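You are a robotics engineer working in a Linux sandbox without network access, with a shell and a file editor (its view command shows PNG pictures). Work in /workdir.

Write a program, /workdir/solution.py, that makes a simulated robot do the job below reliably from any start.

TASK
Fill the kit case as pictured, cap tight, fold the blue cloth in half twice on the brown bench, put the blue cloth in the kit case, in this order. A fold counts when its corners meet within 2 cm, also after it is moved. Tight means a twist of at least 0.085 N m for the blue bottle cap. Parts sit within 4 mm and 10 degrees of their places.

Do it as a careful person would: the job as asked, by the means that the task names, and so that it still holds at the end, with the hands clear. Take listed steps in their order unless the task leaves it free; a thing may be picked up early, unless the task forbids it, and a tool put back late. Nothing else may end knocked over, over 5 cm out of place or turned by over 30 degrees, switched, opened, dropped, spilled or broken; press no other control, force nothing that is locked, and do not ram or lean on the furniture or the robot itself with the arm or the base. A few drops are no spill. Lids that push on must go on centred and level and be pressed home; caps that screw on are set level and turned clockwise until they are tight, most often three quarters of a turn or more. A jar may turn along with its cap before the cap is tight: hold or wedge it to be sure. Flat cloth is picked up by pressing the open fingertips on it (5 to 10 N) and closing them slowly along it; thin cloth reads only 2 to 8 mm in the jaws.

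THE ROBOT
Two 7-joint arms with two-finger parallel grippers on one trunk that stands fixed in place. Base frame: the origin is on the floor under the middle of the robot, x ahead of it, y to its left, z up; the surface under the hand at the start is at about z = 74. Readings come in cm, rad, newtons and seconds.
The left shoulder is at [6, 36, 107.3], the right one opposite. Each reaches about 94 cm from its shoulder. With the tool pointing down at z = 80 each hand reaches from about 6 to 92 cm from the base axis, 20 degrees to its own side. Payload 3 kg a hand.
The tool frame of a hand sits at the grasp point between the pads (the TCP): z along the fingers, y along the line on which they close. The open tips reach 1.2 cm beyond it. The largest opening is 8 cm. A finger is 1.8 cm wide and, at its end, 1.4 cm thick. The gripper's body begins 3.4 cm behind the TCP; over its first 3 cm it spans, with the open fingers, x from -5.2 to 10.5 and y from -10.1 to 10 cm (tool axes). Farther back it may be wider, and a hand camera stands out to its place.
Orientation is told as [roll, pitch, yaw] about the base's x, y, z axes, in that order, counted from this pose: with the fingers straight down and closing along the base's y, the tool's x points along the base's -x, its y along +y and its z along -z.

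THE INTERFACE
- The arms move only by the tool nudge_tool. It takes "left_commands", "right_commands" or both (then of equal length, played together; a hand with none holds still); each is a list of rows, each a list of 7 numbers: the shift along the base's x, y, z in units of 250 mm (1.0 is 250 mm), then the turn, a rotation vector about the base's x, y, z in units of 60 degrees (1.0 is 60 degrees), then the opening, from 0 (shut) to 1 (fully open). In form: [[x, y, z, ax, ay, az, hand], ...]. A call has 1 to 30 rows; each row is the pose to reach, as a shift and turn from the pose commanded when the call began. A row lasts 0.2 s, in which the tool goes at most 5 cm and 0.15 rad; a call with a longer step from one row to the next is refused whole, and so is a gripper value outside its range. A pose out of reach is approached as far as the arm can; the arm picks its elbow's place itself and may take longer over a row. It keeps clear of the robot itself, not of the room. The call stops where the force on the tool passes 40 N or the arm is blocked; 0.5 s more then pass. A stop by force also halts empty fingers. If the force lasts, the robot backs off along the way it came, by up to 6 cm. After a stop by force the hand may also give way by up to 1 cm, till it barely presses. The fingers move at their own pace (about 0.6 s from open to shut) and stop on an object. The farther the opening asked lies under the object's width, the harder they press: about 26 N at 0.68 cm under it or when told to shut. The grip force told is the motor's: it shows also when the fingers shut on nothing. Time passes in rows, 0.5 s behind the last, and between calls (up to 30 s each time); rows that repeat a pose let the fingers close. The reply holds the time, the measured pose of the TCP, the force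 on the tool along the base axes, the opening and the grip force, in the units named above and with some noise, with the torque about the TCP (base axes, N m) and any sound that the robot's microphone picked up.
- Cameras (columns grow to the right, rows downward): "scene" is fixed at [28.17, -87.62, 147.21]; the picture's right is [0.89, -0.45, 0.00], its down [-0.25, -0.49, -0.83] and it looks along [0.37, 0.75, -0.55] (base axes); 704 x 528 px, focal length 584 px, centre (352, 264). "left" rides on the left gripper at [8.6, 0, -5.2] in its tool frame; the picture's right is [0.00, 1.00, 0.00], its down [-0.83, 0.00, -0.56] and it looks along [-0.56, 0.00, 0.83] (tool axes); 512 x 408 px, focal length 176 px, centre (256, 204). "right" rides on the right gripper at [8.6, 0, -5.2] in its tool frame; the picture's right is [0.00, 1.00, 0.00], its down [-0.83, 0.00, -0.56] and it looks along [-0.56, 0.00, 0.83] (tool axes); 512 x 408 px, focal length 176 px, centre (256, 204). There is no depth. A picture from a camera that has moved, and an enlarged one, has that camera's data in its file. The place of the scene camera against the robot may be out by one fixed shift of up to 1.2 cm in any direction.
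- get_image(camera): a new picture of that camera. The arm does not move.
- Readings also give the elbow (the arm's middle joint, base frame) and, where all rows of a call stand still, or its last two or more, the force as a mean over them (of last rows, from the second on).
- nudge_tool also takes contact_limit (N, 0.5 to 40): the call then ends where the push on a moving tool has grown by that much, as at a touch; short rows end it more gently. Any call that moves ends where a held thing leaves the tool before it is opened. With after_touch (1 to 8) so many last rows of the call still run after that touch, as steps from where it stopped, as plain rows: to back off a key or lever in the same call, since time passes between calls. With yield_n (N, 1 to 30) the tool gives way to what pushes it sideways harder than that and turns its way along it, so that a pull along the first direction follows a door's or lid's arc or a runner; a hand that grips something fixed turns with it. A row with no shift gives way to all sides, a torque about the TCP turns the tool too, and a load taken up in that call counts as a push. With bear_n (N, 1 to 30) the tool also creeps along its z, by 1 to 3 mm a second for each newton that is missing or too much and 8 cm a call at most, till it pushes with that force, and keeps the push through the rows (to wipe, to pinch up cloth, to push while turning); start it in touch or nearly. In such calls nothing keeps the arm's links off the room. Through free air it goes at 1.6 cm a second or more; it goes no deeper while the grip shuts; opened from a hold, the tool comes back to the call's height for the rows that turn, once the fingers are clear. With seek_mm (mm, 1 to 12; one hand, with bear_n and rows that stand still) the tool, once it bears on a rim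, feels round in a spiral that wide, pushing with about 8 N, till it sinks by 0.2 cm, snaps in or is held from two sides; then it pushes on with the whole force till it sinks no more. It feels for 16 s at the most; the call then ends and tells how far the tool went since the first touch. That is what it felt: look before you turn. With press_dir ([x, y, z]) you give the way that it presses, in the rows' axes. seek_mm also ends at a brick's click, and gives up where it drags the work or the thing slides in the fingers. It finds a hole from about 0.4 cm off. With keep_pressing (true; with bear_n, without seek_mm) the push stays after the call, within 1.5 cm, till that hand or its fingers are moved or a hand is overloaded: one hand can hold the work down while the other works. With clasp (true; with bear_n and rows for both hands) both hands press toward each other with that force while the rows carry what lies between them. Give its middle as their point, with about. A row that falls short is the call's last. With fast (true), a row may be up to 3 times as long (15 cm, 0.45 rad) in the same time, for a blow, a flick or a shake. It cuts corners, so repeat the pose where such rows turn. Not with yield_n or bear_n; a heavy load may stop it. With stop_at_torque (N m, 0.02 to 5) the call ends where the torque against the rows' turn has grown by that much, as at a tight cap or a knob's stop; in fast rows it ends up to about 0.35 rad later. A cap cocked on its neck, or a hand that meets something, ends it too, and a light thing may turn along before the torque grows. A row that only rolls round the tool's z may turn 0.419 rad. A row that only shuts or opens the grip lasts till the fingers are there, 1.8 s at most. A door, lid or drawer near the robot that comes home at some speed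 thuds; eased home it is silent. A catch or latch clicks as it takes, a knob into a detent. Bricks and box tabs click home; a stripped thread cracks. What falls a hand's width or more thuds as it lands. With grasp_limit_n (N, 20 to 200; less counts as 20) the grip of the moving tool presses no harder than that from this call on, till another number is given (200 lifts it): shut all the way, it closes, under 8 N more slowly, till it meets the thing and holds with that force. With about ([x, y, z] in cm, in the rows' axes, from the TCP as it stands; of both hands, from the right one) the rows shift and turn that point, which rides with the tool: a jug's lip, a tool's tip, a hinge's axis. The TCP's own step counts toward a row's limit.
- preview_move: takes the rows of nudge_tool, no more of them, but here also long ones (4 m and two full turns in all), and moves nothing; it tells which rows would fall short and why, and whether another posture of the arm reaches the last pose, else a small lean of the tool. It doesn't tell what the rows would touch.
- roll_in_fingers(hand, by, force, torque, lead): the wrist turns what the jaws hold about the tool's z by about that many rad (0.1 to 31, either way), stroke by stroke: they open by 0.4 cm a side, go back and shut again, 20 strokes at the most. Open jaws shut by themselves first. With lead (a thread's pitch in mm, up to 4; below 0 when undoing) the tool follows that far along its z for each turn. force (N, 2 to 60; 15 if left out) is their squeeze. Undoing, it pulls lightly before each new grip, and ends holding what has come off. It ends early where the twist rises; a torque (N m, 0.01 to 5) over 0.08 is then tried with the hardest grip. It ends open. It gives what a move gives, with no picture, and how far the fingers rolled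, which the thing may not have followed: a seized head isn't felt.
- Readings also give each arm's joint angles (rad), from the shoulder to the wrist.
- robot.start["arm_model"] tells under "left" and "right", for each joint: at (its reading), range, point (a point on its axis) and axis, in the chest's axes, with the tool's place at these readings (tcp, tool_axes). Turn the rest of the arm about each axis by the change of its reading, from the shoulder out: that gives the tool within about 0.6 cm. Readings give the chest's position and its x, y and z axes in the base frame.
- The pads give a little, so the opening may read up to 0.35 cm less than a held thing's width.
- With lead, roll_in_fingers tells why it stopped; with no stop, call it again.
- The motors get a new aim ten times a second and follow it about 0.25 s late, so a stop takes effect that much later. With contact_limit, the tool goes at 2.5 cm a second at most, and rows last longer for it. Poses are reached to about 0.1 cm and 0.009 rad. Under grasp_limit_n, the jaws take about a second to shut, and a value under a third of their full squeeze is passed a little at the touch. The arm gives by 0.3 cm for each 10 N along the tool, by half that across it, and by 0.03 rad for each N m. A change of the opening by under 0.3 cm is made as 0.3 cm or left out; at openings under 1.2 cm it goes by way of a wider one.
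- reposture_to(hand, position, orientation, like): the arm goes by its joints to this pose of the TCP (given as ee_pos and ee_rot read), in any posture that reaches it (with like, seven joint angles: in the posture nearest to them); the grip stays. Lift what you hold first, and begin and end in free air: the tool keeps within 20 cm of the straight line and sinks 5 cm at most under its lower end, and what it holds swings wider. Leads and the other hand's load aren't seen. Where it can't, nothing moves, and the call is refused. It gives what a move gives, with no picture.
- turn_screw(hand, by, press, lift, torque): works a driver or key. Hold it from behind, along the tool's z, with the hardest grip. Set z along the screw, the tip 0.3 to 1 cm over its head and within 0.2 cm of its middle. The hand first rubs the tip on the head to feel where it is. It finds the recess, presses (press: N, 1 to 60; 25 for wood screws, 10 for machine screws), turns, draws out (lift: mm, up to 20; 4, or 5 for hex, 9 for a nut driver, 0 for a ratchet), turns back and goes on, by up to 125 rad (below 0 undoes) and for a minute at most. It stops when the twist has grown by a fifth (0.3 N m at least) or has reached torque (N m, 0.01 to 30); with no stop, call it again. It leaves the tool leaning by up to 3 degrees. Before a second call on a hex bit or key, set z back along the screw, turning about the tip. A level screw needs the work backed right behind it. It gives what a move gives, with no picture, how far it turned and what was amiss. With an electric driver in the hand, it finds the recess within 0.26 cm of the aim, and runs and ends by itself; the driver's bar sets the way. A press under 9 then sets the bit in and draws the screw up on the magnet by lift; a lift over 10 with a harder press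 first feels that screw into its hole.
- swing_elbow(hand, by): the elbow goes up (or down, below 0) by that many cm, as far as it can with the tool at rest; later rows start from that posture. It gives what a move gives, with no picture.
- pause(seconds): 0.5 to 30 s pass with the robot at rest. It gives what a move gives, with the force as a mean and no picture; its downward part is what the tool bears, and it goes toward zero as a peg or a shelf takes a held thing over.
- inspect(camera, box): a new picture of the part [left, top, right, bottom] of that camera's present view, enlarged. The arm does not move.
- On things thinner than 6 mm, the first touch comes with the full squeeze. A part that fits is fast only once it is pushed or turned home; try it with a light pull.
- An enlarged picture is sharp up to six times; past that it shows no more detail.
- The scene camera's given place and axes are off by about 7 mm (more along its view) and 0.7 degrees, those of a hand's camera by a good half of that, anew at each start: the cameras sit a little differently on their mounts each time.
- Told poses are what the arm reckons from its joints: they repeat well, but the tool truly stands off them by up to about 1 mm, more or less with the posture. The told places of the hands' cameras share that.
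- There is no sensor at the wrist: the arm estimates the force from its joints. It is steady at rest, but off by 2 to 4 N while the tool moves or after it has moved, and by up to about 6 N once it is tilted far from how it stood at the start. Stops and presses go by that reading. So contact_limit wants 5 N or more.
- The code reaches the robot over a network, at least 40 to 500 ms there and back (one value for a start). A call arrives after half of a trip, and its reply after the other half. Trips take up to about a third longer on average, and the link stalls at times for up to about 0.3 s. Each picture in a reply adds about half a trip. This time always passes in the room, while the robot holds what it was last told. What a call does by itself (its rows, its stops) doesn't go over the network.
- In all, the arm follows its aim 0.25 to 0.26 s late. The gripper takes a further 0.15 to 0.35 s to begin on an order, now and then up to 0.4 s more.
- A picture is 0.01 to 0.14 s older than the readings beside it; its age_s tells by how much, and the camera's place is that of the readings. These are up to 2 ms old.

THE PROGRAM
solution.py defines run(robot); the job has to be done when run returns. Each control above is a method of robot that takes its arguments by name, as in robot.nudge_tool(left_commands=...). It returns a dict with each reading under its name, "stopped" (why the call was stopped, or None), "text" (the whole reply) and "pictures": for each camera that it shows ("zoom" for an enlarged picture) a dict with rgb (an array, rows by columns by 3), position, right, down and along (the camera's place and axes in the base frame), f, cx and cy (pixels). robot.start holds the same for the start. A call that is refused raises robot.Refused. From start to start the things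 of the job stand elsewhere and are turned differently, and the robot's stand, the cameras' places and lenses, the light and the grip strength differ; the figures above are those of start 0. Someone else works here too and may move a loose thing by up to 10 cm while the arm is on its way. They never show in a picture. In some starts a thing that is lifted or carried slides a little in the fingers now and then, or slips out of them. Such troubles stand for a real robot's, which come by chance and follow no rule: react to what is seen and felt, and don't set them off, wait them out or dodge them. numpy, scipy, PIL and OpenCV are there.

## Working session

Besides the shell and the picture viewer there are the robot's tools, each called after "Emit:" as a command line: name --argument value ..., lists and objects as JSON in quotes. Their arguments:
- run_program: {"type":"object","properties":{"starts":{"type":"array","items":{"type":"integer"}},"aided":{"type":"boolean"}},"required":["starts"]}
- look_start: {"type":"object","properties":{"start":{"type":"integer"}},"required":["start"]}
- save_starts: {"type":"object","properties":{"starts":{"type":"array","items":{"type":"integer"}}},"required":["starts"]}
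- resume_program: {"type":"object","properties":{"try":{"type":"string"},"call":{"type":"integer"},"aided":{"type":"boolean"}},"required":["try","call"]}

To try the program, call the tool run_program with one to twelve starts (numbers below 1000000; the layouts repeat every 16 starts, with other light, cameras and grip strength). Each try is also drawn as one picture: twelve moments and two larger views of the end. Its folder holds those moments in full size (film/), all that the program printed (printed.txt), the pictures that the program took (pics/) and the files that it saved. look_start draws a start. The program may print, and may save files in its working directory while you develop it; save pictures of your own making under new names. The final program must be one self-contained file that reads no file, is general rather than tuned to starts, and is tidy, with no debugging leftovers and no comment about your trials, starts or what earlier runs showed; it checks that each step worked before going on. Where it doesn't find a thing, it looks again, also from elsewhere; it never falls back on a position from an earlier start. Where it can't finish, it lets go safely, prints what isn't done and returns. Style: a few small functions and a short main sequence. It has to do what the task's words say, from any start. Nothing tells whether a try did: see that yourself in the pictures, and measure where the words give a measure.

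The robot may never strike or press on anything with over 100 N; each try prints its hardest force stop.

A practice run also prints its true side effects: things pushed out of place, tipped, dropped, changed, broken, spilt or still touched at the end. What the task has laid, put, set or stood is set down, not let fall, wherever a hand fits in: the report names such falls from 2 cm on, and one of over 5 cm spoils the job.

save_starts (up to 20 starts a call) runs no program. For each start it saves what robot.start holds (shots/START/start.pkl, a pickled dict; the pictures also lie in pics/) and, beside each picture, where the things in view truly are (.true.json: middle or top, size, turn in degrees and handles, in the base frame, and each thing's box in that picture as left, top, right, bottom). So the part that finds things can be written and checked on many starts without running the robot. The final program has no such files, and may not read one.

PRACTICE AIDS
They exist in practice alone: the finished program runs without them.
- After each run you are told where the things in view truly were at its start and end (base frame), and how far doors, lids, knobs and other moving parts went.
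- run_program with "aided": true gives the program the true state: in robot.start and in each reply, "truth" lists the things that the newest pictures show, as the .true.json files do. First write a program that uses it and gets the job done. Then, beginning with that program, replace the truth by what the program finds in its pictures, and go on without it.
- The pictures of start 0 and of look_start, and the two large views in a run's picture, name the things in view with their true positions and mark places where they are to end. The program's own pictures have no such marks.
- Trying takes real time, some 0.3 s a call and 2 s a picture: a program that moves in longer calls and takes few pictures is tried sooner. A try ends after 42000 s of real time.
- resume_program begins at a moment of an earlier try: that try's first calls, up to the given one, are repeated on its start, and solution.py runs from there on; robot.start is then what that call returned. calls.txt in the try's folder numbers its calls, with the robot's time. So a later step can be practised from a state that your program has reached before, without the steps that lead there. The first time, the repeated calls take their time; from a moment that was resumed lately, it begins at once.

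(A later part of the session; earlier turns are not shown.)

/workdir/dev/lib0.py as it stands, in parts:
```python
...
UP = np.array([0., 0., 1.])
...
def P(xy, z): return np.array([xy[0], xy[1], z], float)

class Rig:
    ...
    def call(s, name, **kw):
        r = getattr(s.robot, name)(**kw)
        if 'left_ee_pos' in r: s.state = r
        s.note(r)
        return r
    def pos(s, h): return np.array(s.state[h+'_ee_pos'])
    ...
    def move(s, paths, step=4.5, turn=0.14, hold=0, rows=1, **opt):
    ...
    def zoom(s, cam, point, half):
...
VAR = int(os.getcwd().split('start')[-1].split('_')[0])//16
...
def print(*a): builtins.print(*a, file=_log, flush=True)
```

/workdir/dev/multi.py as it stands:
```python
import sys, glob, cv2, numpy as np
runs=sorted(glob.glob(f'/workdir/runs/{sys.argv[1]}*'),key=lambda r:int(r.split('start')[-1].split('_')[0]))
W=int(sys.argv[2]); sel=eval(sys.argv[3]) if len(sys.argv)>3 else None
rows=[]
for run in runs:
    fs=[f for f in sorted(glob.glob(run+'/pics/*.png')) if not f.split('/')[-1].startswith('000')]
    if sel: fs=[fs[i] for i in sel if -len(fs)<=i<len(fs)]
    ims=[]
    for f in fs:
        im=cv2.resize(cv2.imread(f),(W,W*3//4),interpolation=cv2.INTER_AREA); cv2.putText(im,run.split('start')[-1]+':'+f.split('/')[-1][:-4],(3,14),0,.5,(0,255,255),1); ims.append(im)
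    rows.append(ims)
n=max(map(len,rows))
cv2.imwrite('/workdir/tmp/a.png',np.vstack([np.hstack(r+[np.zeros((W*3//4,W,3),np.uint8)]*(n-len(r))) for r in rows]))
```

View /workdir/start0/pics/000_scene.png

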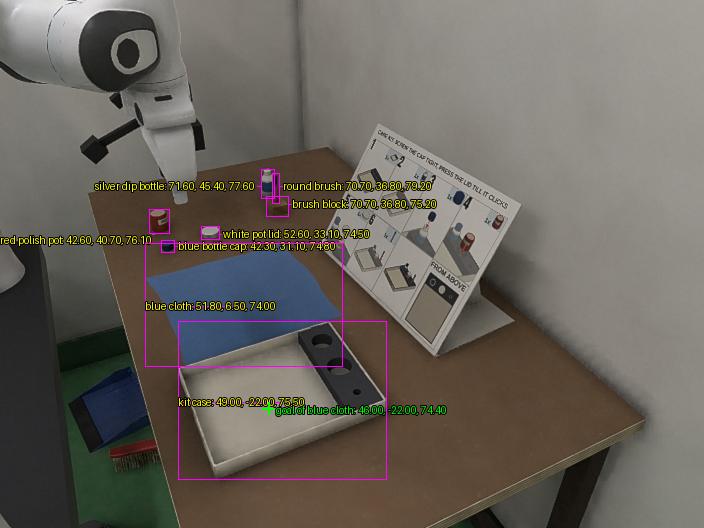

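```bash
cd /workdir; cat > dev/table.py <<'E'
import json,glob,numpy as np
def truth(s):
    T={}
    for f in glob.glob(f'/workdir/shots/{s}/pics/*.true.json'):
        for t in json.load(open(f))['things']:
            if 'centre' in t: T[t['name']]=t
    return T
if __name__=='__main__':
  for s in range(16):
    T=truth(s)
    print(s,' '.join('%s(%.0f,%.0f)'%(n.split()[-1],*T[n]['centre'][:2]) if n in T else n.split()[-1]+'(?)' for n in ['kit case','blue cloth','silver dip bottle','blue bottle cap','red polish pot','white pot lid','round brush']))
E
python3 dev/table.py; for r in runs/011*; do echo $r; grep -E "fold1|shut" $r/log.txt | cut -c1-170; done
```

```text
0 case(49,-22) cloth(52,6) bottle(72,45) cap(42,31) pot(43,41) lid(53,33) brush(71,37)
1 case(64,-32) cloth(61,-1) bottle(55,30) cap(52,22) pot(66,22) lid(76,31) brush(72,18)
2 case(44,-32) cloth(47,-3) bottle(42,36) cap(45,18) pot(39,20) lid(51,25) brush(58,30)
3 case(49,-27) cloth(57,5) bottle(40,26) cap(65,41) pot(70,16) lid(41,39) brush(52,34)
4 case(49,-27) cloth(49,2) bottle(42,38) cap(58,27) pot(52,26) lid(41,31) brush(59,34)
5 case(54,-32) cloth(60,-2) bottle(52,22) cap(68,20) pot(72,29) lid(50,36) brush(55,28)
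6 case(44,-32) cloth(42,-1) bottle(42,17) cap(34,20) pot(48,26) lid(75,18) brush(66,29)
7 case(39,-27) cloth(36,4) bottle(38,48) cap(48,22) pot(34,35) lid(32,25) brush(59,24)
8 case(54,-32) cloth(57,-3) bottle(48,26) cap(42,17) pot(53,19) lid(70,35) brush(74,18)
9 case(54,-32) cloth(57,-4) bottle(47,24) cap(57,24) pot(38,25) lid(64,21) brush(72,19)
10 case(49,-22) cloth(53,7) bottle(39,37) cap(43,54) pot(49,32) lid(36,29) brush(52,39)
11 case(44,-32) cloth(47,-4) bottle(42,29) cap(48,33) pot(34,25) lid(54,28) brush(65,18)
12 case(49,-37) cloth(50,-7) bottle(65,28) cap(58,33) pot(49,22) lid(45,28) brush(71,20)
13 case(54,-32) cloth(57,-3) bottle(49,33) cap(47,21) pot(54,24) lid(65,35) brush(64,19)
14 case(39,-32) cloth(43,1) bottle(63,29) cap(31,30) pot(58,37) lid(40,25) brush(51,27)
15 case(39,-32) cloth(42,-2) bottle(58,35) cap(33,17) pot(41,33) lid(26,21) brush(58,20)
runs/011_start0
fold1 28.9,-5.1,0.1 58.3,-5.3,0.1 58.9,-4.8,0.1 28.7,-4.4,0.1 top 75.9 0.52 spread 30.2
shut 45.9 r [33.6, 2.01, 75.38] F[-1.5, 0.3, 5.2] w0.26 g6.6  
shut 70.3 r [30.52, 0.82, 75.51] F[1.1, 0.8, 1.3] w0.91 g0.3 stopped in row 16 (right hand): the held thing left the tool; the commanded pose is now th 
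runs/011_start16
fold1 28.9,-5.5,0.1 58.3,-4.0,0.2 58.1,-5.0,0.1 27.8,-4.7,0.1 top 75.9 0.53 spread 30.5
shut 45.7 r [32.59, 2.21, 75.33] F[-1.2, 1.4, 3.9] w0.25 g25.0  
shut 69.4 r [31.92, 7.84, 75.66] F[-2.4, 1.3, 7.4] w0.46 g24.4  
runs/011_start32
fold1 28.8,-4.5,0.2 58.4,-3.7,0.2 58.5,-4.7,0.1 28.3,-4.3,0.1 top 75.8 0.53 spread 30.2
shut 46.1 r [34.09, 2.64, 75.37] F[-1.7, 1.5, 4.8] w0.27 g35.2  
shut 73.3 r [34.28, 6.35, 75.57] F[-2.1, 1.1, 6.6] w0.49 g38.8  
runs/011_start48
fold1 33.6,-5.0,0.1 63.2,-4.5,0.2 63.4,-4.8,0.1 33.1,-4.5,0.1 top 75.8 0.52 spread 30.3
shut 50.4 r [37.79, 2.41, 75.38] F[-1.9, 0.0, 4.8] w0.34 g2.9  
shut 82.0 r [34.03, 5.76, 75.51] F[-0.1, -1.1, 4.2] w0.4 g7.1  
runs/011_start64
runs/011_start80
fold1 33.6,-5.0,0.2 63.0,-4.8,0.2 63.4,-5.0,0.1 33.1,-4.7,0.1 top 75.8 0.53 spread 30.3
shut 49.9 r [38.86, 2.23, 75.4] F[-1.8, 0.7, 4.8] w0.74 g21.3  
shut 80.8 r [34.55, 5.33, 75.48] F[-2.4, -1.2, 5.4] w0.3 g34.3  
```

```bash
cd /workdir/dev; cat > f1.py <<'E'
X, Y = np.array([1., 0]), np.array([0, 1.])
SG = {'left': 1, 'right': -1}
def dirn(a): return np.array([np.cos(np.radians(a)), np.sin(np.radians(a))])
def ang(v): return np.degrees(np.arctan2(v[1], v[0]))
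def setup(robot):
    global g, case, E
    g = Rig(robot)
    if 'kit case' not in g.truth: g.call('get_image', camera='scene')
    case = np.array(g.truth['kit case']['centre'][:2]); E = case[0]-19
def C(k='own_corners'): return np.array(g.truth['blue cloth'][k])[:, :2]
def Z(h): g.call('inspect', camera=h, box=[96,60,416,315])
def T(tag):
    t = g.truth['blue cloth']; c = np.array(t['own_corners'])
    print(tag, ' '.join('%.1f,%.1f,%.1f' % tuple(p-(0,0,74)) for p in c), 'top', t['top_z'], t['lies_open'], 'spread %.1f' % max(np.linalg.norm(p-q) for p in c for q in c))
def W(tag):
    r = g.state
    print(tag, r['clock'], ' | '.join(f"z{r[h+'_ee_pos'][2]} F{r[h+'_contact_force']} w{r[h+'_width']}" for h in SG), (r['stopped'] or '')[:70])
def fold1(w, yoff=20, ahead=5.5):
    e, O = -0.4, 4.5
    nl, nr, fr, fl = C()
    v = (nl-nr)/np.linalg.norm(nl-nr); u = np.array([v[1], -v[0]])
    y = ang(u)
    R = facing(y-90); s = 2.5
    a = {'left': nl+(e+O/2)*u-s*v, 'right': nr+(e+O/2)*u+s*v}
    g.move({h: [(P(a[h], 95), R, O), (P(a[h], 76.), R, O)] for h in a})
    g.move({h: [(P(a[h], 75.27), R, O)] for h in a}, step=.15, hold=1)
    a1 = {h: a[h]+u*O/2+(-.1 if h=='left' else .1)*v for h in a}
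    g.move({h: [(g.pos(h)+P(u*O/2, 0), None, 0)] for h in a}, rows=10, hold=3)
    L = 27.2; half = np.linalg.norm(a1['left']-a1['right'])/2; m0 = (a1['left']+a1['right'])/2
    def pair(pts, o=0, **kw):
        g.move({h: [(P(m+sg*half*dirn(yy+90), 75.3+z), Rot.from_euler('yz', [t, yy], degrees=True)*facing(-90), o) for m, z, yy, t in pts] for h, sg in SG.items()}, **kw)
    m1 = np.array([E-w+15.15, case[1]+yoff])
    pair([(m0,3,y,0), (m0+4*u,15,y,0), (m0+2*u,L+1.5,y,0)]+[(m0+2*u+(m1-m0-2*u)*k/12, L+1.5, y+(90-y)*k/12, 0) for k in range(1,13)], step=2.5, hold=3)
    if min(g.state[h+'_width'] for h in a) < .12: W('lost'); return False
    pair([(m1+2*Y,L,90,0), (m1+11*Y,L-4,90,0), (m1+25*Y,L-18,90,0)], step=2)
    g.call('get_image', camera='left'); c = C()
    H = 3.
    d = c[2]-c[3]; yy = 90+ang(d); m2 = (c[2]+c[3])/2+ahead*Y
    pair([(m2+x*Y, z, yy, 30) for x, z in [(8,7.5),(3,5),(0,H)]], step=1.5)
    pair([(m2-3*Y, H, yy, 30)], o=6, rows=2, hold=2)
    pair([(m2-3*Y, 10, yy, 0)], o=6, step=2)
    g.move({'left': [(P((E+3,m2[1]+30),95), facing(0), 6), (P((E+3,m2[1]+20),88), facing(-90), 6)], 'right': [(P(m2-8*Y+5*X, 95), facing(0), 6), (P((E+3, m2[1]-10), 88), facing(90), 6)]})
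    g.call('get_image', camera='right'); T('fold1')
    return True
E
cat > e4.py <<'E'
def run(robot):
    setup(robot)
    w, O, th, F = VARS[VAR]; LEAN = 8
    print('variant', VARS[VAR])
    if not fold1(w): return
    half = 5.6
    def R(h, yy, t): return Rot.from_euler('yz', [t, yy], degrees=True)*facing(-90*SG[h], -LEAN)
    def pair(pts, o=0, **kw):
        return g.move({h: [(P(m+sg*half*dirn(yy+90), 75.3+z), R(h, yy, t), o) for m, z, yy, t in pts] for h, sg in SG.items()}, **kw)
    def pinch(edge, yy):
        u = dirn(yy)
        def pose(h, piv, t, o):
            r = R(h, yy, -t); out = r.apply([0, 1, 0]); out *= -np.sign(out[:2]@u)
            return (P(piv[:2]+SG[h]*half*dirn(yy+90), piv[2])-1.25*r.apply([0,0,1])+out*o/2, r, o)
        piv = P(edge+u*(O-(1 if th else .5)), 74.1)
        g.move({h: [pose(h, piv+5*UP, th, O)] for h in SG}, step=2); W('over')
        g.move({h: [pose(h, piv+1*UP, th, O)] for h in SG})
        if th:
            g.move({h: [pose(h, piv-.08*UP, th, O)] for h in SG}, step=.2, hold=1); W('down'); piv = piv-.08*UP
            m = piv[0]-E
            g.move({h: [pose(h, piv, th, o) for o in np.linspace(O, m+.5, 6)]+[pose(h, piv, th, m+.5)]*2+[pose(h, piv, 1, m+.5)]+[pose(h, piv, 1, o) for o in np.linspace(m+.5, 0, 8)] for h in SG}, hold=3, turn=.07)
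        else:
            piv = piv-F*UP
            g.move({h: [pose(h, piv, 0, O)] for h in SG}, step=.2, hold=1); W('down')
            g.move({h: [pose(h, piv, 0, o) for o in np.linspace(O, 0, 12)] for h in SG}, hold=3)
        W('shut'); Z('right'); Z('left')
        return piv[:2]
    def nearend():
        k = C('corners'); k = k[np.argsort(k[:, 0])[:2]]
        return k.mean(0)
    c = C(); yy = ang(c[1]+c[2]-c[0]-c[3])
    q = pinch((c[0]+c[3])/2+7.2*dirn(yy+90), yy)
    L = 31.3-(O-1); H = 3
    pair([(q+X*x, z, 0, 0) for x, z in [(0,3),(2,15),(E-2-w-q[0],L+1.5)]], step=2.5, hold=2)
    g.zoom('scene', P(q, 88), 25); T('hang')
    if min(g.state[h+'_width'] for h in SG) < .12: return
    pair([(np.array((E-w+x, q[1])), z, 0, 0) for x, z in [(0, L), (9,L-4),(22,L-18)]], step=2)
    g.zoom('scene', P(q+10*X, 78), 18); T('half')
    c = C(); low = (c[1]+c[2])/2; held = (c[0]+c[3])/2
    b = np.array([low[0]+O+.5, q[1]+low[1]-held[1]])
    pair([(b+X*x, z, 0, 20) for x, z in [(8,7.5),(3,5.5),(0,H+1)]], step=1.5)
    pair([(b-3*X, H+1, 0, 20)], o=6, rows=2, hold=2)
    pair([(b-3*X, 12, 0, 0)], o=6, step=2)
    g.call('get_image', camera='right'); T('fold2'); g.zoom('scene', P(b, 75), 15)
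    q = pinch(C().mean(0)+7.2*Y, 0)
    L -= 15
    goal = case-(3, 0)
    pair([(q, 3, 0, 0), (q+4*X, L+6, 0, 0), (goal-11*X, L+6, 0, 0)], step=2, hold=2)
    g.zoom('scene', g.pos('right')-8*UP, 15); T('hang')
    pair([(goal+x*X, z+.4, 0, t) for x, z, t in [(-7,L+3,0),(-5,L,0),(0,L-4,-10),(3,H,-20)]], step=1.5)
    pair([(goal+6*X, H+.4, 0, -20)], o=6, rows=2, hold=2)
    pair([(goal+6*X, 12, 0, 0), (goal, 14, 0, 0)], o=6)
    g.call('get_image', camera='right'); T('end')
VARS = [(1.5, 5.5, 14, 0), (2.5, 5.5, 14, 0), (-3, 5, 0, .1), (-3, 5, 0, .25), (-3, 5, 0, .45), (-3, 6.5, 0, .25)]
E
cat lib0.py f1.py e4.py > ../solution.py
python3 - <<'E'
import numpy as np
from scipy.spatial.transform import Rotation as Rot
DOWN = Rot.from_matrix(np.diag([-1., 1., -1.]))
def facing(yaw, lean=0.):
    return Rot.from_euler('yz', [lean, yaw], degrees=True) * DOWN
print(facing(-90,-8).as_matrix().round(2))
E
```

```text
[[-0.    1.    0.  ]
 [ 0.99  0.   -0.14]
 [-0.14 -0.   -0.99]]
```

Emit:
run_program --starts '[0,16,32,48,64,80]' --aided true

```text
start 0: the program ran to its end; ended at 46 s after 19 calls; force stops 1, the hardest at 56 N; side effects: none; picture: runs/012_start0/film.png
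truly, at the start (base frame, cm): silver dip bottle middle [71.6, 45.4, 77.6], turned 162.0 degrees; red polish pot middle [42.6, 40.7, 76.1], turned 57.0 degrees; round brush middle [70.7, 36.8, 79.2], turned 89.0 degrees; blue bottle cap middle [42.3, 31.1, 74.8], turned 29.0 degrees; white pot lid middle [52.6, 33.1, 74.5], turned 79.0 degrees; blue cloth middle [51.8, 6.5, 74.0], its own corners [[35.5, 21.6, 74.1], [36.8, -8.7, 74.1], [67.1, -8.0, 74.1], [65.9, 22.2, 74.1]], 100% lying open; brown bench top [64.0, 8.0, 74.0], turned -90.0 degrees; kit case top [46.0, -22.0, 74.4], turned -90.0 degrees; brush block middle [70.7, 36.8, 75.2], turned -91.0 degrees; kit case middle [49.0, -22.0, 75.5], turned -90.0 degrees
truly, at the end (base frame, cm): silver dip bottle middle [71.6, 45.4, 77.6], turned 162.0 degrees; red polish pot middle [42.6, 40.7, 76.1], turned 57.0 degrees; round brush middle [70.7, 36.8, 79.2], turned 89.0 degrees; blue bottle cap middle [42.3, 31.1, 74.8], turned 29.0 degrees; white pot lid middle [52.6, 33.1, 74.5], turned 79.0 degrees; blue cloth middle [43.3, 6.8, 74.2], its own corners [[28.2, -0.4, 74.1], [57.6, -0.7, 74.1], [58.3, 0.2, 74.1], [28.3, 0.4, 74.2]], 52% lying open; brown bench top [64.0, 8.0, 74.0], turned -90.0 degrees; kit case top [46.0, -22.0, 74.4], turned -90.0 degrees; kit case middle [49.0, -22.0, 75.5], turned -90.0 degrees; brush block middle [70.7, 36.8, 75.2], turned -91.0 degrees

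start 16: the program ran to its end; ended at 75 s after 39 calls; force stops 0; side effects: silver cloth is still touched; picture: runs/012_start16/film.png
truly, at the start (base frame, cm): silver dip bottle middle [71.6, 45.4, 77.6], turned 162.0 degrees; red polish pot middle [42.6, 40.7, 76.1], turned 57.0 degrees; round brush middle [70.7, 36.8, 79.2], turned 89.0 degrees; blue bottle cap middle [42.3, 31.1, 74.8], turned 29.0 degrees; white pot lid middle [52.6, 33.1, 74.5], turned 79.0 degrees; blue cloth middle [51.8, 6.5, 74.0], its own corners [[35.5, 21.6, 74.1], [36.8, -8.7, 74.1], [67.1, -8.0, 74.1], [65.9, 22.2, 74.1]], 100% lying open; brown bench top [64.0, 8.0, 74.0], turned -90.0 degrees; kit case top [46.0, -22.0, 74.4], turned -90.0 degrees; care kit leaflet middle [84.4, -3.9, 87.3], turned -85.0 degrees; kit case middle [49.0, -22.0, 75.5], turned -90.0 degrees; brush block middle [70.7, 36.8, 75.2], turned -91.0 degrees
truly, at the end (base frame, cm): silver dip bottle middle [71.6, 45.4, 77.6], turned 162.0 degrees; red polish pot middle [42.6, 40.7, 76.1], turned 57.0 degrees; blue bottle cap middle [42.3, 31.1, 74.8], turned 29.0 degrees; white pot lid middle [52.6, 33.1, 74.5], turned 79.0 degrees; blue cloth middle [35.2, 5.2, 74.4], its own corners [[32.6, -3.2, 74.7], [26.8, 2.7, 70.0], [28.4, -1.1, 73.9], [30.1, -1.9, 74.8]], 29% lying open; brown bench top [64.0, 8.0, 74.0], turned -90.0 degrees; kit case top [46.0, -22.0, 74.4], turned -90.0 degrees; kit case middle [49.0, -22.0, 75.5], turned -90.0 degrees; care kit leaflet middle [84.4, -3.9, 87.3], turned -85.0 degrees

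start 32: the program ran to its end; ended at 48 s after 19 calls; force stops 1, the hardest at 47 N; side effects: none; picture: runs/012_start32/film.png
truly, at the start (base frame, cm): silver dip bottle middle [71.6, 45.4, 77.6], turned 162.0 degrees; red polish pot middle [42.6, 40.7, 76.1], turned 57.0 degrees; round brush middle [70.7, 36.8, 79.2], turned 89.0 degrees; blue bottle cap middle [42.3, 31.1, 74.8], turned 29.0 degrees; white pot lid middle [52.6, 33.1, 74.5], turned 79.0 degrees; blue cloth middle [51.8, 6.5, 74.0], its own corners [[35.5, 21.6, 74.1], [36.8, -8.7, 74.1], [67.1, -8.0, 74.1], [65.9, 22.2, 74.1]], 100% lying open; brown bench top [64.0, 8.0, 74.0], turned -90.0 degrees; kit case top [46.0, -22.0, 74.4], turned -90.0 degrees; brush block middle [70.7, 36.8, 75.2], turned -91.0 degrees; kit case middle [49.0, -22.0, 75.5], turned -90.0 degrees
truly, at the end (base frame, cm): silver dip bottle middle [71.6, 45.4, 77.6], turned 162.0 degrees; red polish pot middle [42.6, 40.7, 76.1], turned 57.0 degrees; round brush middle [70.7, 36.8, 79.2], turned 89.0 degrees; blue bottle cap middle [42.3, 31.1, 74.8], turned 29.0 degrees; white pot lid middle [52.6, 33.1, 74.5], turned 79.0 degrees; blue cloth middle [48.0, 13.9, 74.1], its own corners [[32.4, 17.4, 74.2], [61.6, 16.8, 74.2], [63.4, 1.3, 74.1], [33.2, 1.0, 74.1]], 79% lying open; brown bench top [64.0, 8.0, 74.0], turned -90.0 degrees; kit case top [46.0, -22.0, 74.4], turned -90.0 degrees

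start 48: the program ran to its end; ended at 51 s after 19 calls; force stops 1, the hardest at 76 N; side effects: none; picture: runs/012_start48/film.png
truly, at the start (base frame, cm): silver dip bottle middle [71.6, 45.4, 77.6], turned 162.0 degrees; red polish pot middle [42.6, 40.7, 76.1], turned 57.0 degrees; round brush middle [70.7, 36.8, 79.2], turned 89.0 degrees; blue bottle cap middle [42.3, 31.1, 74.8], turned 29.0 degrees; white pot lid middle [52.6, 33.1, 74.5], turned 79.0 degrees; blue cloth middle [51.8, 6.5, 74.0], its own corners [[35.5, 21.6, 74.1], [36.8, -8.7, 74.1], [67.1, -8.0, 74.1], [65.9, 22.2, 74.1]], 100% lying open; brown bench top [64.0, 8.0, 74.0], turned -90.0 degrees; kit case top [46.0, -22.0, 74.4], turned -90.0 degrees; care kit leaflet middle [84.4, -3.9, 87.3], turned -85.0 degrees; brush block middle [70.7, 36.8, 75.2], turned -91.0 degrees; kit case middle [49.0, -22.0, 75.5], turned -90.0 degrees
truly, at the end (base frame, cm): silver dip bottle middle [71.6, 45.4, 77.6], turned 162.0 degrees; red polish pot middle [42.6, 40.7, 76.1], turned 57.0 degrees; round brush middle [70.7, 36.8, 79.2], turned 89.0 degrees; blue bottle cap middle [42.3, 31.1, 74.8], turned 29.0 degrees; white pot lid middle [52.6, 33.1, 74.5], turned 79.0 degrees; blue cloth middle [48.4, 13.2, 74.1], its own corners [[33.2, 15.8, 74.1], [62.9, 15.7, 74.2], [63.4, 0.4, 74.1], [33.1, 0.8, 74.1]], 78% lying open; brown bench top [64.0, 8.0, 74.0], turned -90.0 degrees; kit case top [46.0, -22.0, 74.4], turned -90.0 degrees

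start 64: the program ran to its end; ended at 16 s after 4 calls; force stops 0; side effects: silver cloth is still touched; picture: runs/012_start64/film.png
truly, at the start (base frame, cm): silver dip bottle middle [71.6, 45.4, 77.6], turned 162.0 degrees; red polish pot middle [42.6, 40.7, 76.1], turned 57.0 degrees; round brush middle [70.7, 36.8, 79.2], turned 89.0 degrees; blue bottle cap middle [42.3, 31.1, 74.8], turned 29.0 degrees; white pot lid middle [52.6, 33.1, 74.5], turned 79.0 degrees; blue cloth middle [51.8, 6.5, 74.0], its own corners [[35.5, 21.6, 74.1], [36.8, -8.7, 74.1], [67.1, -8.0, 74.1], [65.9, 22.2, 74.1]], 100% lying open; brown bench top [64.0, 8.0, 74.0], turned -90.0 degrees; kit case top [46.0, -22.0, 74.4], turned -90.0 degrees; kit case middle [49.0, -22.0, 75.5], turned -90.0 degrees; care kit leaflet middle [84.4, -3.9, 87.3], turned -85.0 degrees; brush block middle [70.7, 36.8, 75.2], turned -91.0 degrees
truly, at the end (base frame, cm): silver dip bottle middle [71.6, 45.4, 77.6], turned 162.0 degrees; red polish pot middle [42.6, 40.7, 76.1], turned 57.0 degrees; round brush middle [70.7, 36.8, 79.2], turned 89.0 degrees; blue bottle cap middle [42.3, 31.1, 74.8], turned 29.0 degrees; white pot lid middle [52.6, 33.1, 74.5], turned 79.0 degrees; blue cloth middle [57.1, -1.9, 85.4], its own corners [[61.8, -0.2, 79.4], [63.1, -2.6, 102.8], [63.2, -7.7, 76.1], [45.1, 4.2, 74.1]], 24% lying open; brown bench top [64.0, 8.0, 74.0], turned -90.0 degrees; kit case top [46.0, -22.0, 74.4], turned -90.0 degrees; care kit leaflet middle [84.4, -3.9, 87.3], turned -85.0 degrees; kit case middle [49.0, -22.0, 75.5], turned -90.0 degrees

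start 80: the program ran to its end; ended at 90 s after 39 calls; force stops 3, the hardest at 82 N; side effects: none; picture: runs/012_start80/film.png
truly, at the start (base frame, cm): silver dip bottle middle [71.6, 45.4, 77.6], turned 162.0 degrees; red polish pot middle [42.6, 40.7, 76.1], turned 57.0 degrees; round brush middle [70.7, 36.8, 79.2], turned 89.0 degrees; blue bottle cap middle [42.3, 31.1, 74.8], turned 29.0 degrees; white pot lid middle [52.6, 33.1, 74.5], turned 79.0 degrees; blue cloth middle [51.8, 6.5, 74.0], its own corners [[35.5, 21.6, 74.1], [36.8, -8.7, 74.1], [67.1, -8.0, 74.1], [65.9, 22.2, 74.1]], 100% lying open; brown bench top [64.0, 8.0, 74.0], turned -90.0 degrees; kit case top [46.0, -22.0, 74.4], turned -90.0 degrees; brush block middle [70.7, 36.8, 75.2], turned -91.0 degrees; care kit leaflet middle [84.4, -3.9, 87.3], turned -85.0 degrees; kit case middle [49.0, -22.0, 75.5], turned -90.0 degrees
truly, at the end (base frame, cm): silver dip bottle middle [71.6, 45.4, 77.6], turned 162.0 degrees; red polish pot middle [42.6, 40.7, 76.1], turned 57.0 degrees; round brush middle [70.7, 36.8, 79.2], turned 89.0 degrees; blue bottle cap middle [42.3, 31.1, 74.8], turned 29.0 degrees; white pot lid middle [52.6, 33.1, 74.5], turned 79.0 degrees; blue cloth middle [43.6, -24.5, 75.8], its own corners [[56.7, -23.7, 77.6], [35.3, -14.8, 77.6], [27.4, -26.3, 74.0], [43.9, -34.2, 74.9]], 47% lying open; brown bench top [64.0, 8.0, 74.0], turned -90.0 degrees; kit case top [46.0, -22.0, 74.4], turned -90.0 degrees; kit case middle [49.0, -22.0, 75.5], turned -90.0 degrees; care kit leaflet middle [84.4, -3.9, 87.3], turned -85.0 degrees
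```

```bash
cd /workdir; for s in 0 16 32 48 64 80; do echo $s; cat runs/012_start$s/log.txt | cut -c1-190; done; cat runs/012_start48/calls.txt | cut -c1-200
```

```text
0
variant (1.5, 5.5, 14, 0)
fold1 28.7,-0.4,0.1 58.1,-1.0,0.1 58.9,-0.1,0.1 28.6,0.3,0.1 top 75.9 0.52 spread 30.3
over 37.2 z79.61 F[-0.7, 0.1, 1.0] w5.45 | z79.63 F[-1.6, 2.7, 1.5] w5.42 
down 40.4 z74.74 F[-0.1, -0.7, 6.3] w5.47 | z74.76 F[-1.1, 0.9, 6.8] w5.47 
shut 43.6 z75.37 F[-7.1, -2.0, 1.8] w3.77 | z75.36 F[-2.4, 1.0, 4.5] w3.7 stopped in row 13 (left hand): the force on the tool passed its limit 
hang 28.2,-0.4,0.1 57.6,-0.7,0.1 58.3,0.2,0.1 28.3,0.4,0.2 top 75.9 0.52 spread 30.1
16
variant (2.5, 5.5, 14, 0)
fold1 28.1,1.3,0.2 57.5,1.1,0.2 58.1,0.3,0.1 27.8,0.6,0.0 top 75.6 0.53 spread 30.3
over 34.1 z79.67 F[0.2, 0.4, -0.5] w5.39 | z79.64 F[-0.4, 0.7, 0.9] w5.65 
down 37.3 z74.77 F[0.3, 2.5, 3.5] w5.42 | z74.73 F[0.0, -1.3, 6.5] w5.67 
shut 38.8 z74.77 F[-0.6, 2.1, 4.3] w5.41 | z74.7 F[1.1, -1.7, 11.3] w5.46 
hang 25.4,2.0,30.7 26.1,-1.8,1.0 25.9,-1.7,-0.4 25.3,1.7,29.5 top 104.7 0.08 spread 31.3
half 49.6,2.1,11.5 27.4,-1.6,-2.5 27.0,-1.6,-3.5 49.5,1.8,10.3 top 85.5 0.42 spread 27.4
fold2 28.7,-2.9,0.6 28.4,-1.0,-5.9 27.8,-0.6,-7.5 28.1,-2.7,0.3 top 76.7 0.25 spread 8.5
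over 60.0 z79.59 F[-0.8, 0.4, -0.1] w5.65 | z79.66 F[-0.1, 0.0, 1.6] w5.4 
down 63.4 z74.75 F[-1.2, -0.1, 3.3] w5.47 | z74.81 F[-0.9, -0.6, 7.6] w5.42 
shut 69.0 z75.5 F[-3.4, -0.2, 10.8] w0.3 | z75.51 F[-3.6, 0.3, 14.8] w0.29 
hang 33.9,-3.1,7.1 27.5,1.5,-4.1 27.8,-0.5,-0.5 33.4,-3.0,7.2 top 81.2 0.24 spread 13.7
end 32.6,-3.2,0.7 26.8,2.7,-4.0 28.4,-1.1,-0.1 30.1,-1.9,0.8 top 76.9 0.29 spread 9.5
32
variant (-3, 5, 0, 0.1)
fold1 33.2,16.3,0.1 62.6,15.5,0.2 63.8,0.4,0.1 33.6,0.5,0.1 top 75.5 0.8 spread 34.5
over 37.8 z80.37 F[-1.7, 0.8, 0.3] w4.9 | z80.35 F[-0.2, 0.4, 0.5] w5.02 
down 41.1 z75.53 F[-2.5, -0.4, 6.6] w4.9 | z75.4 F[-0.7, -0.2, 2.7] w5.02 
shut 42.9 z75.5 F[-1.8, 1.0, 3.2] w2.77 | z75.46 F[1.1, 0.4, -0.6] w2.55 stopped in row 6 (left hand): the force on the tool passed its limit a
hang 32.4,17.4,0.2 61.6,16.8,0.2 63.4,1.3,0.1 33.2,1.0,0.1 top 75.4 0.79 spread 34.9
48
variant (-3, 5, 0, 0.25)
fold1 33.1,16.3,0.1 62.7,15.8,0.3 63.4,0.4,0.1 33.1,0.7,0.1 top 75.6 0.78 spread 34.2
over 39.3 z80.32 F[-1.6, -0.2, 0.1] w5.12 | z80.28 F[0.6, 0.2, -0.3] w5.12 
down 44.0 z75.45 F[0.9, -0.3, 6.3] w5.09 | z75.41 F[0.3, -1.6, 8.9] w5.12 
shut 45.2 z75.49 F[-0.5, 0.7, 0.4] w4.5 | z75.44 F[3.8, 0.5, -0.3] w4.53 stopped in row 2 (left hand): the force on the tool passed its limit a
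hang 33.2,15.8,0.1 62.9,15.7,0.2 63.4,0.4,0.1 33.1,0.8,0.1 top 75.4 0.78 spread 33.9
64
variant (-3, 5, 0, 0.45)
lost 16.0 z103.97 F[0.0, -0.9, 0.3] w0.07 | z103.9 F[0.6, 0.5, 0.6] w0.18 
80
variant (-3, 6.5, 0, 0.25)
fold1 34.1,13.4,0.2 63.3,15.9,0.3 63.4,0.3,0.1 33.1,0.5,0.1 top 75.7 0.76 spread 33.9
over 39.1 z80.42 F[0.0, 0.0, -1.0] w6.33 | z80.29 F[-1.6, -1.5, 3.0] w6.35 
down 43.5 z75.43 F[-1.3, 1.1, 9.7] w6.54 | z75.43 F[0.5, -0.7, 7.7] w6.35 
shut 45.9 z75.49 F[0.9, -0.6, 0.0] w1.67 | z75.47 F[-0.4, -0.8, 2.5] w1.61 stopped in row 9 (left hand): the force on the tool passed its limit a
hang 28.6,15.1,27.1 32.3,13.9,1.6 31.4,2.7,0.4 27.0,7.8,24.5 top 103.2 0.12 spread 29.6
half 52.8,15.1,7.8 35.3,14.3,0.1 35.0,0.7,0.1 51.3,6.9,4.7 top 83.8 0.54 spread 24.2
fold2 35.4,11.3,0.2 35.2,14.4,0.1 34.8,0.6,0.1 37.5,3.1,0.2 top 77.8 0.36 spread 13.8
over 65.6 z80.41 F[-0.2, -0.8, 0.0] w6.61 | z80.34 F[-0.5, -0.4, 1.4] w6.33 
down 70.1 z75.54 F[1.6, 0.0, 0.0] w6.4 | z75.52 F[-1.0, -0.3, 2.1] w6.33 stopped in row 8 (left hand): the force on the tool passed its limit a
shut 71.4 z75.54 F[2.8, -0.1, 1.2] w5.13 | z75.5 F[-0.1, -0.1, 2.5] w5.34 stopped in row 3 (left hand): the force on the tool passed its limit a
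hang 32.0,-26.8,17.9 34.1,-11.7,2.9 26.8,-21.2,-5.1 32.1,-28.5,10.0 top 93.2 0.26 spread 24.2
end 56.7,-23.7,3.6 35.3,-14.8,3.6 27.4,-26.3,0.0 43.9,-34.2,0.9 top 78.4 0.47 spread 29.6
1 4.8 s nudge_tool
2 6.8 s nudge_tool
3 10.2 s nudge_tool
4 16.7 s nudge_tool
5 21.1 s nudge_tool
6 21.3 s get_image
7 24.6 s nudge_tool
8 27.2 s nudge_tool
9 29.5 s nudge_tool
10 34.3 s nudge_tool
11 34.5 s get_image
12 39.3 s nudge_tool
13 41.7 s nudge_tool
14 44.0 s nudge_tool
15 45.2 s nudge_tool
16 45.5 s inspect
17 45.9 s inspect
18 50.0 s nudge_tool
19 50.3 s inspect
```

View /workdir/runs/012_start48/film.png

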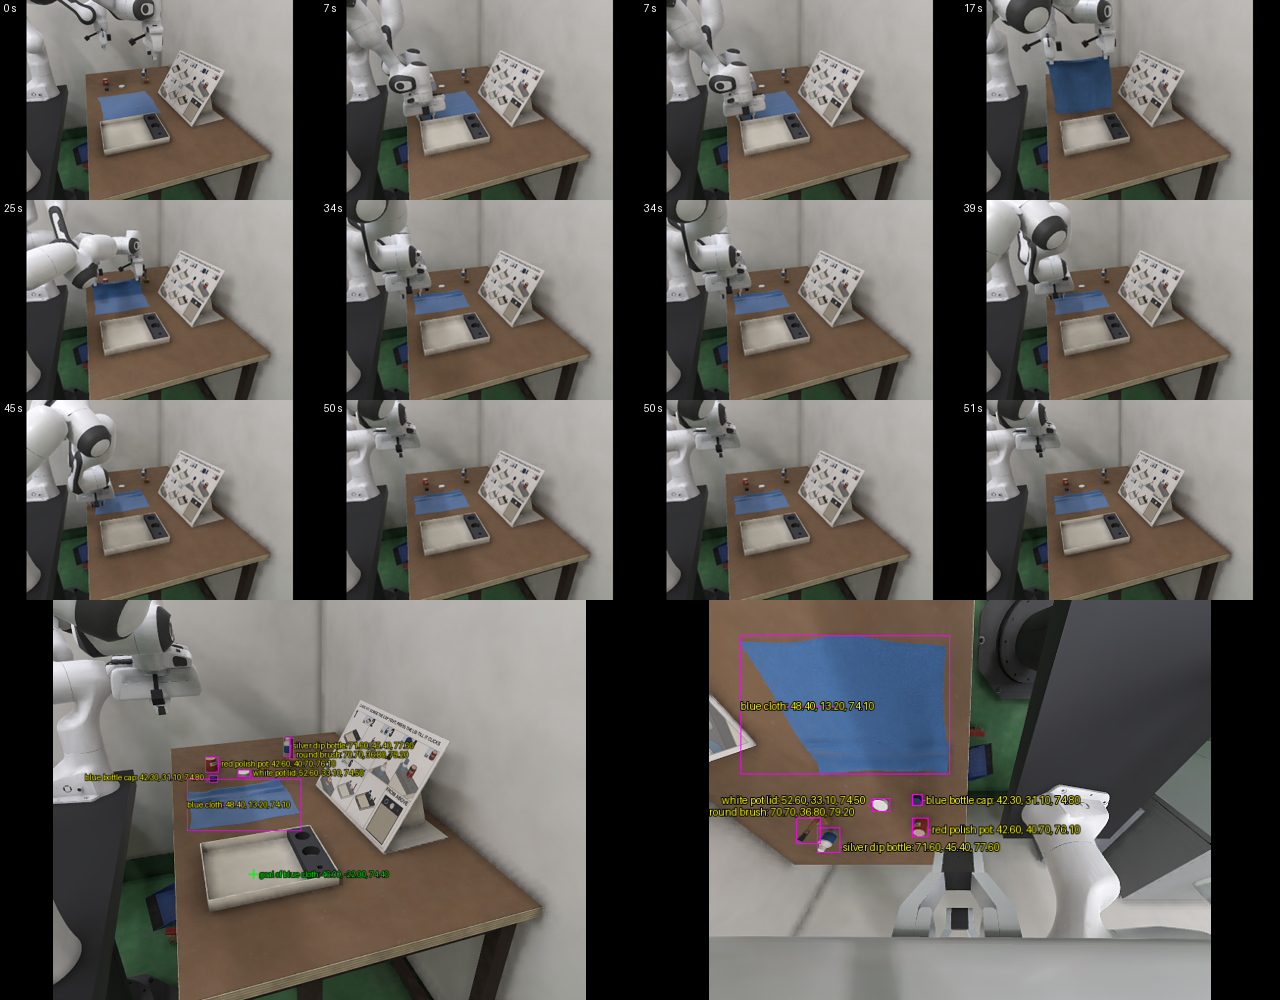

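```bash
cd /workdir; grep -h -r "passed its limit" runs/*/printed.txt runs/00*/log.txt runs/01[01]*/log.txt -H | cut -c1-420 | head -20; python3 dev/multi.py 012 280 "[2,3,4,5,7]"
```

```text
runs/003_start0/printed.txt:bear 6.0 l [37.14, 19.07, 75.33] F[-1.1, 0.6, 3.4] w3.0 g0.1 stopped in row 5 (left hand): the force on the tool passed its limit at 54 N (the readings are from after the stop); the commanded pose is now the measured one ['left_mean force: [-1.29, 0.09, 7.69]', 'right_mean force: [0.69, 0.37, -0.13]', 'stops so far: 1, the hardest at 54 N', 'stopped in row 5 (left hand): the force on the t
runs/003_start0/printed.txt:shut 7.7 l [37.14, 19.04, 75.36] F[1.7, -0.3, 0.4] w1.8 g0.1 stopped in row 4 (left hand): the force on the tool passed its limit at 56 N (the readings are from after the stop); the commanded pose is now the measured one ['left_mean force: [-1.32, 0.93, 8.05]', 'right_mean force: [0.88, 0.02, 0.18]', 'stops so far: 2, the hardest at 56 N', 'stopped in row 4 (left hand): the force on the to
runs/004_start0/printed.txt:bear 8.4 l [37.22, 16.66, 75.36] F[-0.9, 0.3, 2.6] w7.01 g0.1 stopped in row 3 (left hand): the force on the tool passed its limit at 59 N (the readings 
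runs/004_start0/printed.txt:shut 10.1 l [37.17, 16.66, 75.36] F[-0.8, -0.1, 0.8] w5.52 g0.1 stopped in row 3 (left hand): the force on the tool passed its limit at 52 N (the readings 
runs/005_start0/printed.txt:top 15.3 l [58.72, 16.83, 85.14] F[0.1, 0.5, 1.2] w0.19 g26.2 | r [59.55, -3.01, 85.07] F[-0.1, 0.9, 0.7] w0.19 g26.3 stopped in row 3 (right hand): the force on the tool passed its limit at 45 N (the reading 
runs/005_start4/printed.txt:top 13.5 l [57.11, 12.32, 84.32] F[-1.6, 4.4, 0.0] w0.18 g44.3 | r [57.04, -7.56, 84.48] F[-0.3, -1.6, -0.7] w0.18 g43.6 stopped in row 3 (left hand): the force on the tool passed its limit at 44 N (the readings 
runs/007_start16/log.txt:down 24.8 l [76.84, 19.74, 80.7] F[1.1, 0.8, -0.7] w0.03 g0.0 | r [77.79, -5.04, 81.27] F[-3.8, 1.7, 3.3] w0.0 g3.5 stopped in row 20 (right hand): the force on the tool passed its limit at 52 N (the readin 
runs/007_start32/log.txt:shut 9.7 l [41.32, 19.22, 75.4] F[-0.3, -2.0, 2.2] w0.19 g38.8 | r [42.33, -6.08, 75.39] F[1.7, 3.1, 0.4] w0.19 g39.1 stopped in row 13 (left hand): the force on the tool passed its limit at 52 N (the reading 
```

View /workdir/tmp/a.png

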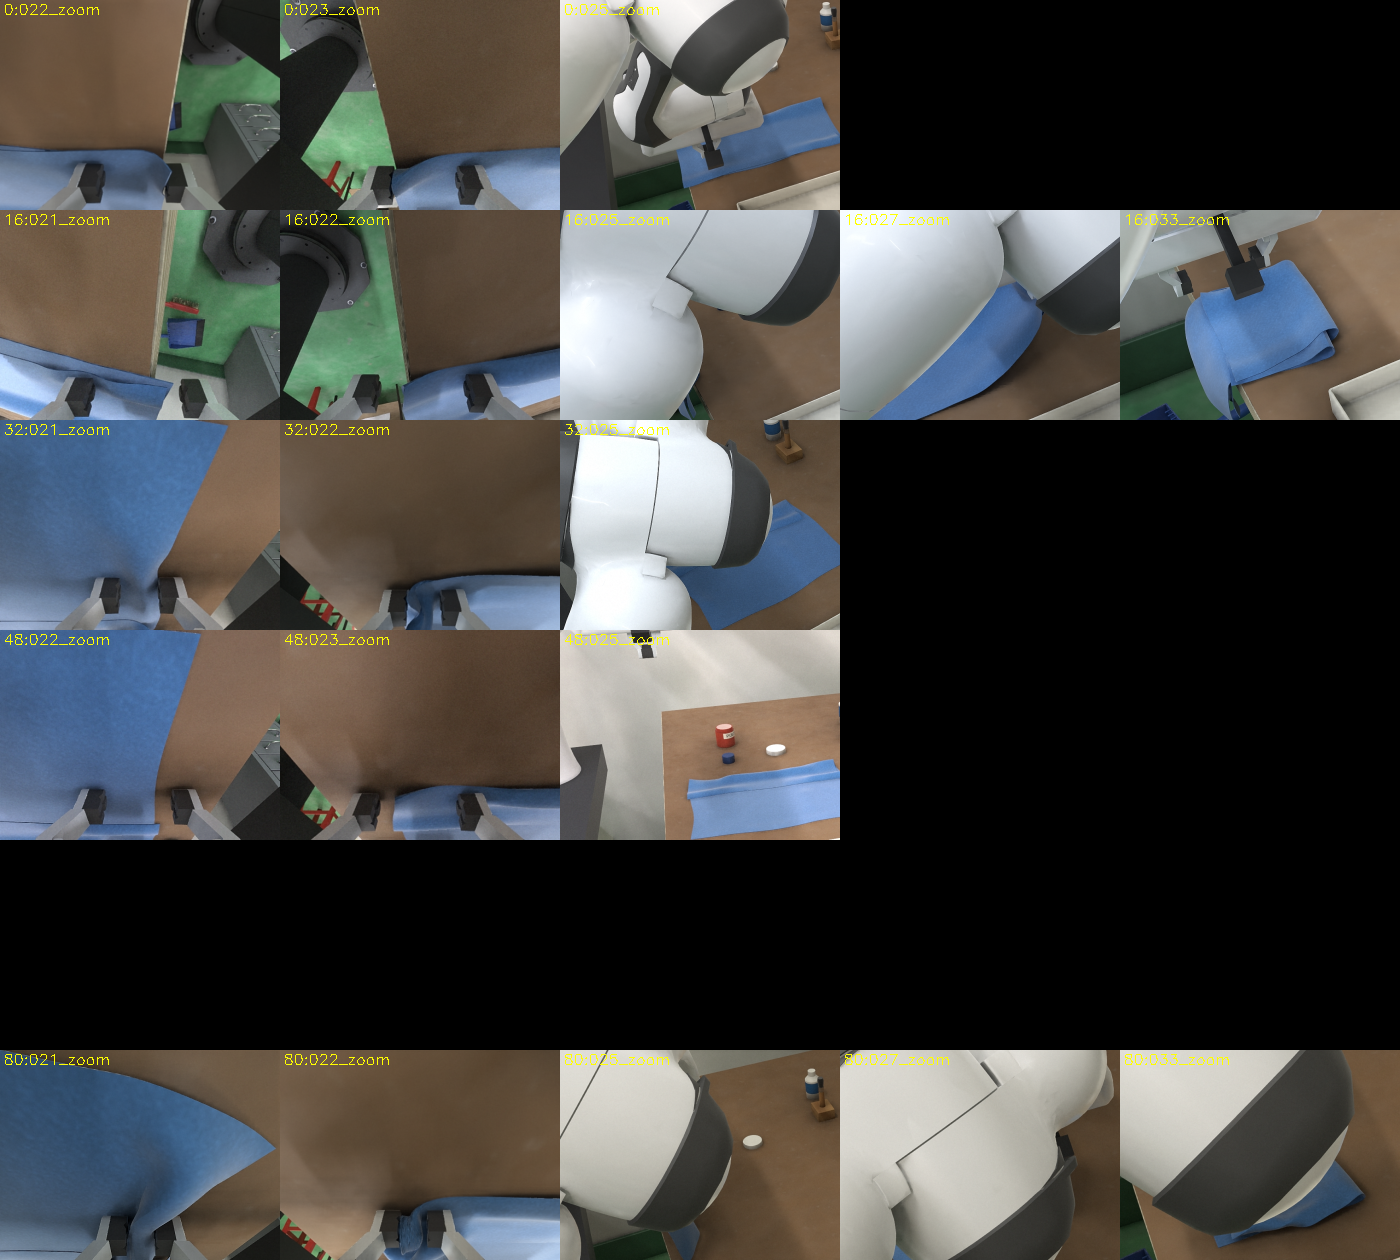

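```bash
cd /workdir/dev; sed -i "s/(r\['stopped'\] or '')\[:70\]/(r['stopped'] or '').replace('the force on the tool passed its limit','FORCE')[:70]/" f1.py; cat > e5.py <<'E'
def run(robot):
    setup(robot)
    hands, F = VARS[VAR]
    print(VARS[VAR])
    for x in (40, 48, 56, 62):
        a = {h: np.array([x, 6.5+11.5*SG[h]]) for h in hands}
        R = {h: facing(-90*SG[h]) for h in hands}
        g.move({h: [(P(a[h], 92 if x == 40 else 78), R[h], 5), (P(a[h], 76.), R[h], 5)] for h in a})
        g.move({h: [(P(a[h], 75.37-F*.03), R[h], 5)] for h in a}, step=.2, hold=2); W('down')
        g.move({h: [(g.pos(h), None, 0)] for h in a}, rows=10, hold=2); W('shut')
        g.move({h: [(g.pos(h), None, 5)]*4+[(P(a[h], 78), None, 5)] for h in a}); 
VARS = [(['left'], 8), (['left'], 15), (['right'], 15), (['left', 'right'], 8), (['left', 'right'], 4), (['left', 'right'], 15)]
E
cat lib0.py f1.py e5.py > ../solution.py
```

```text
(no output)
```

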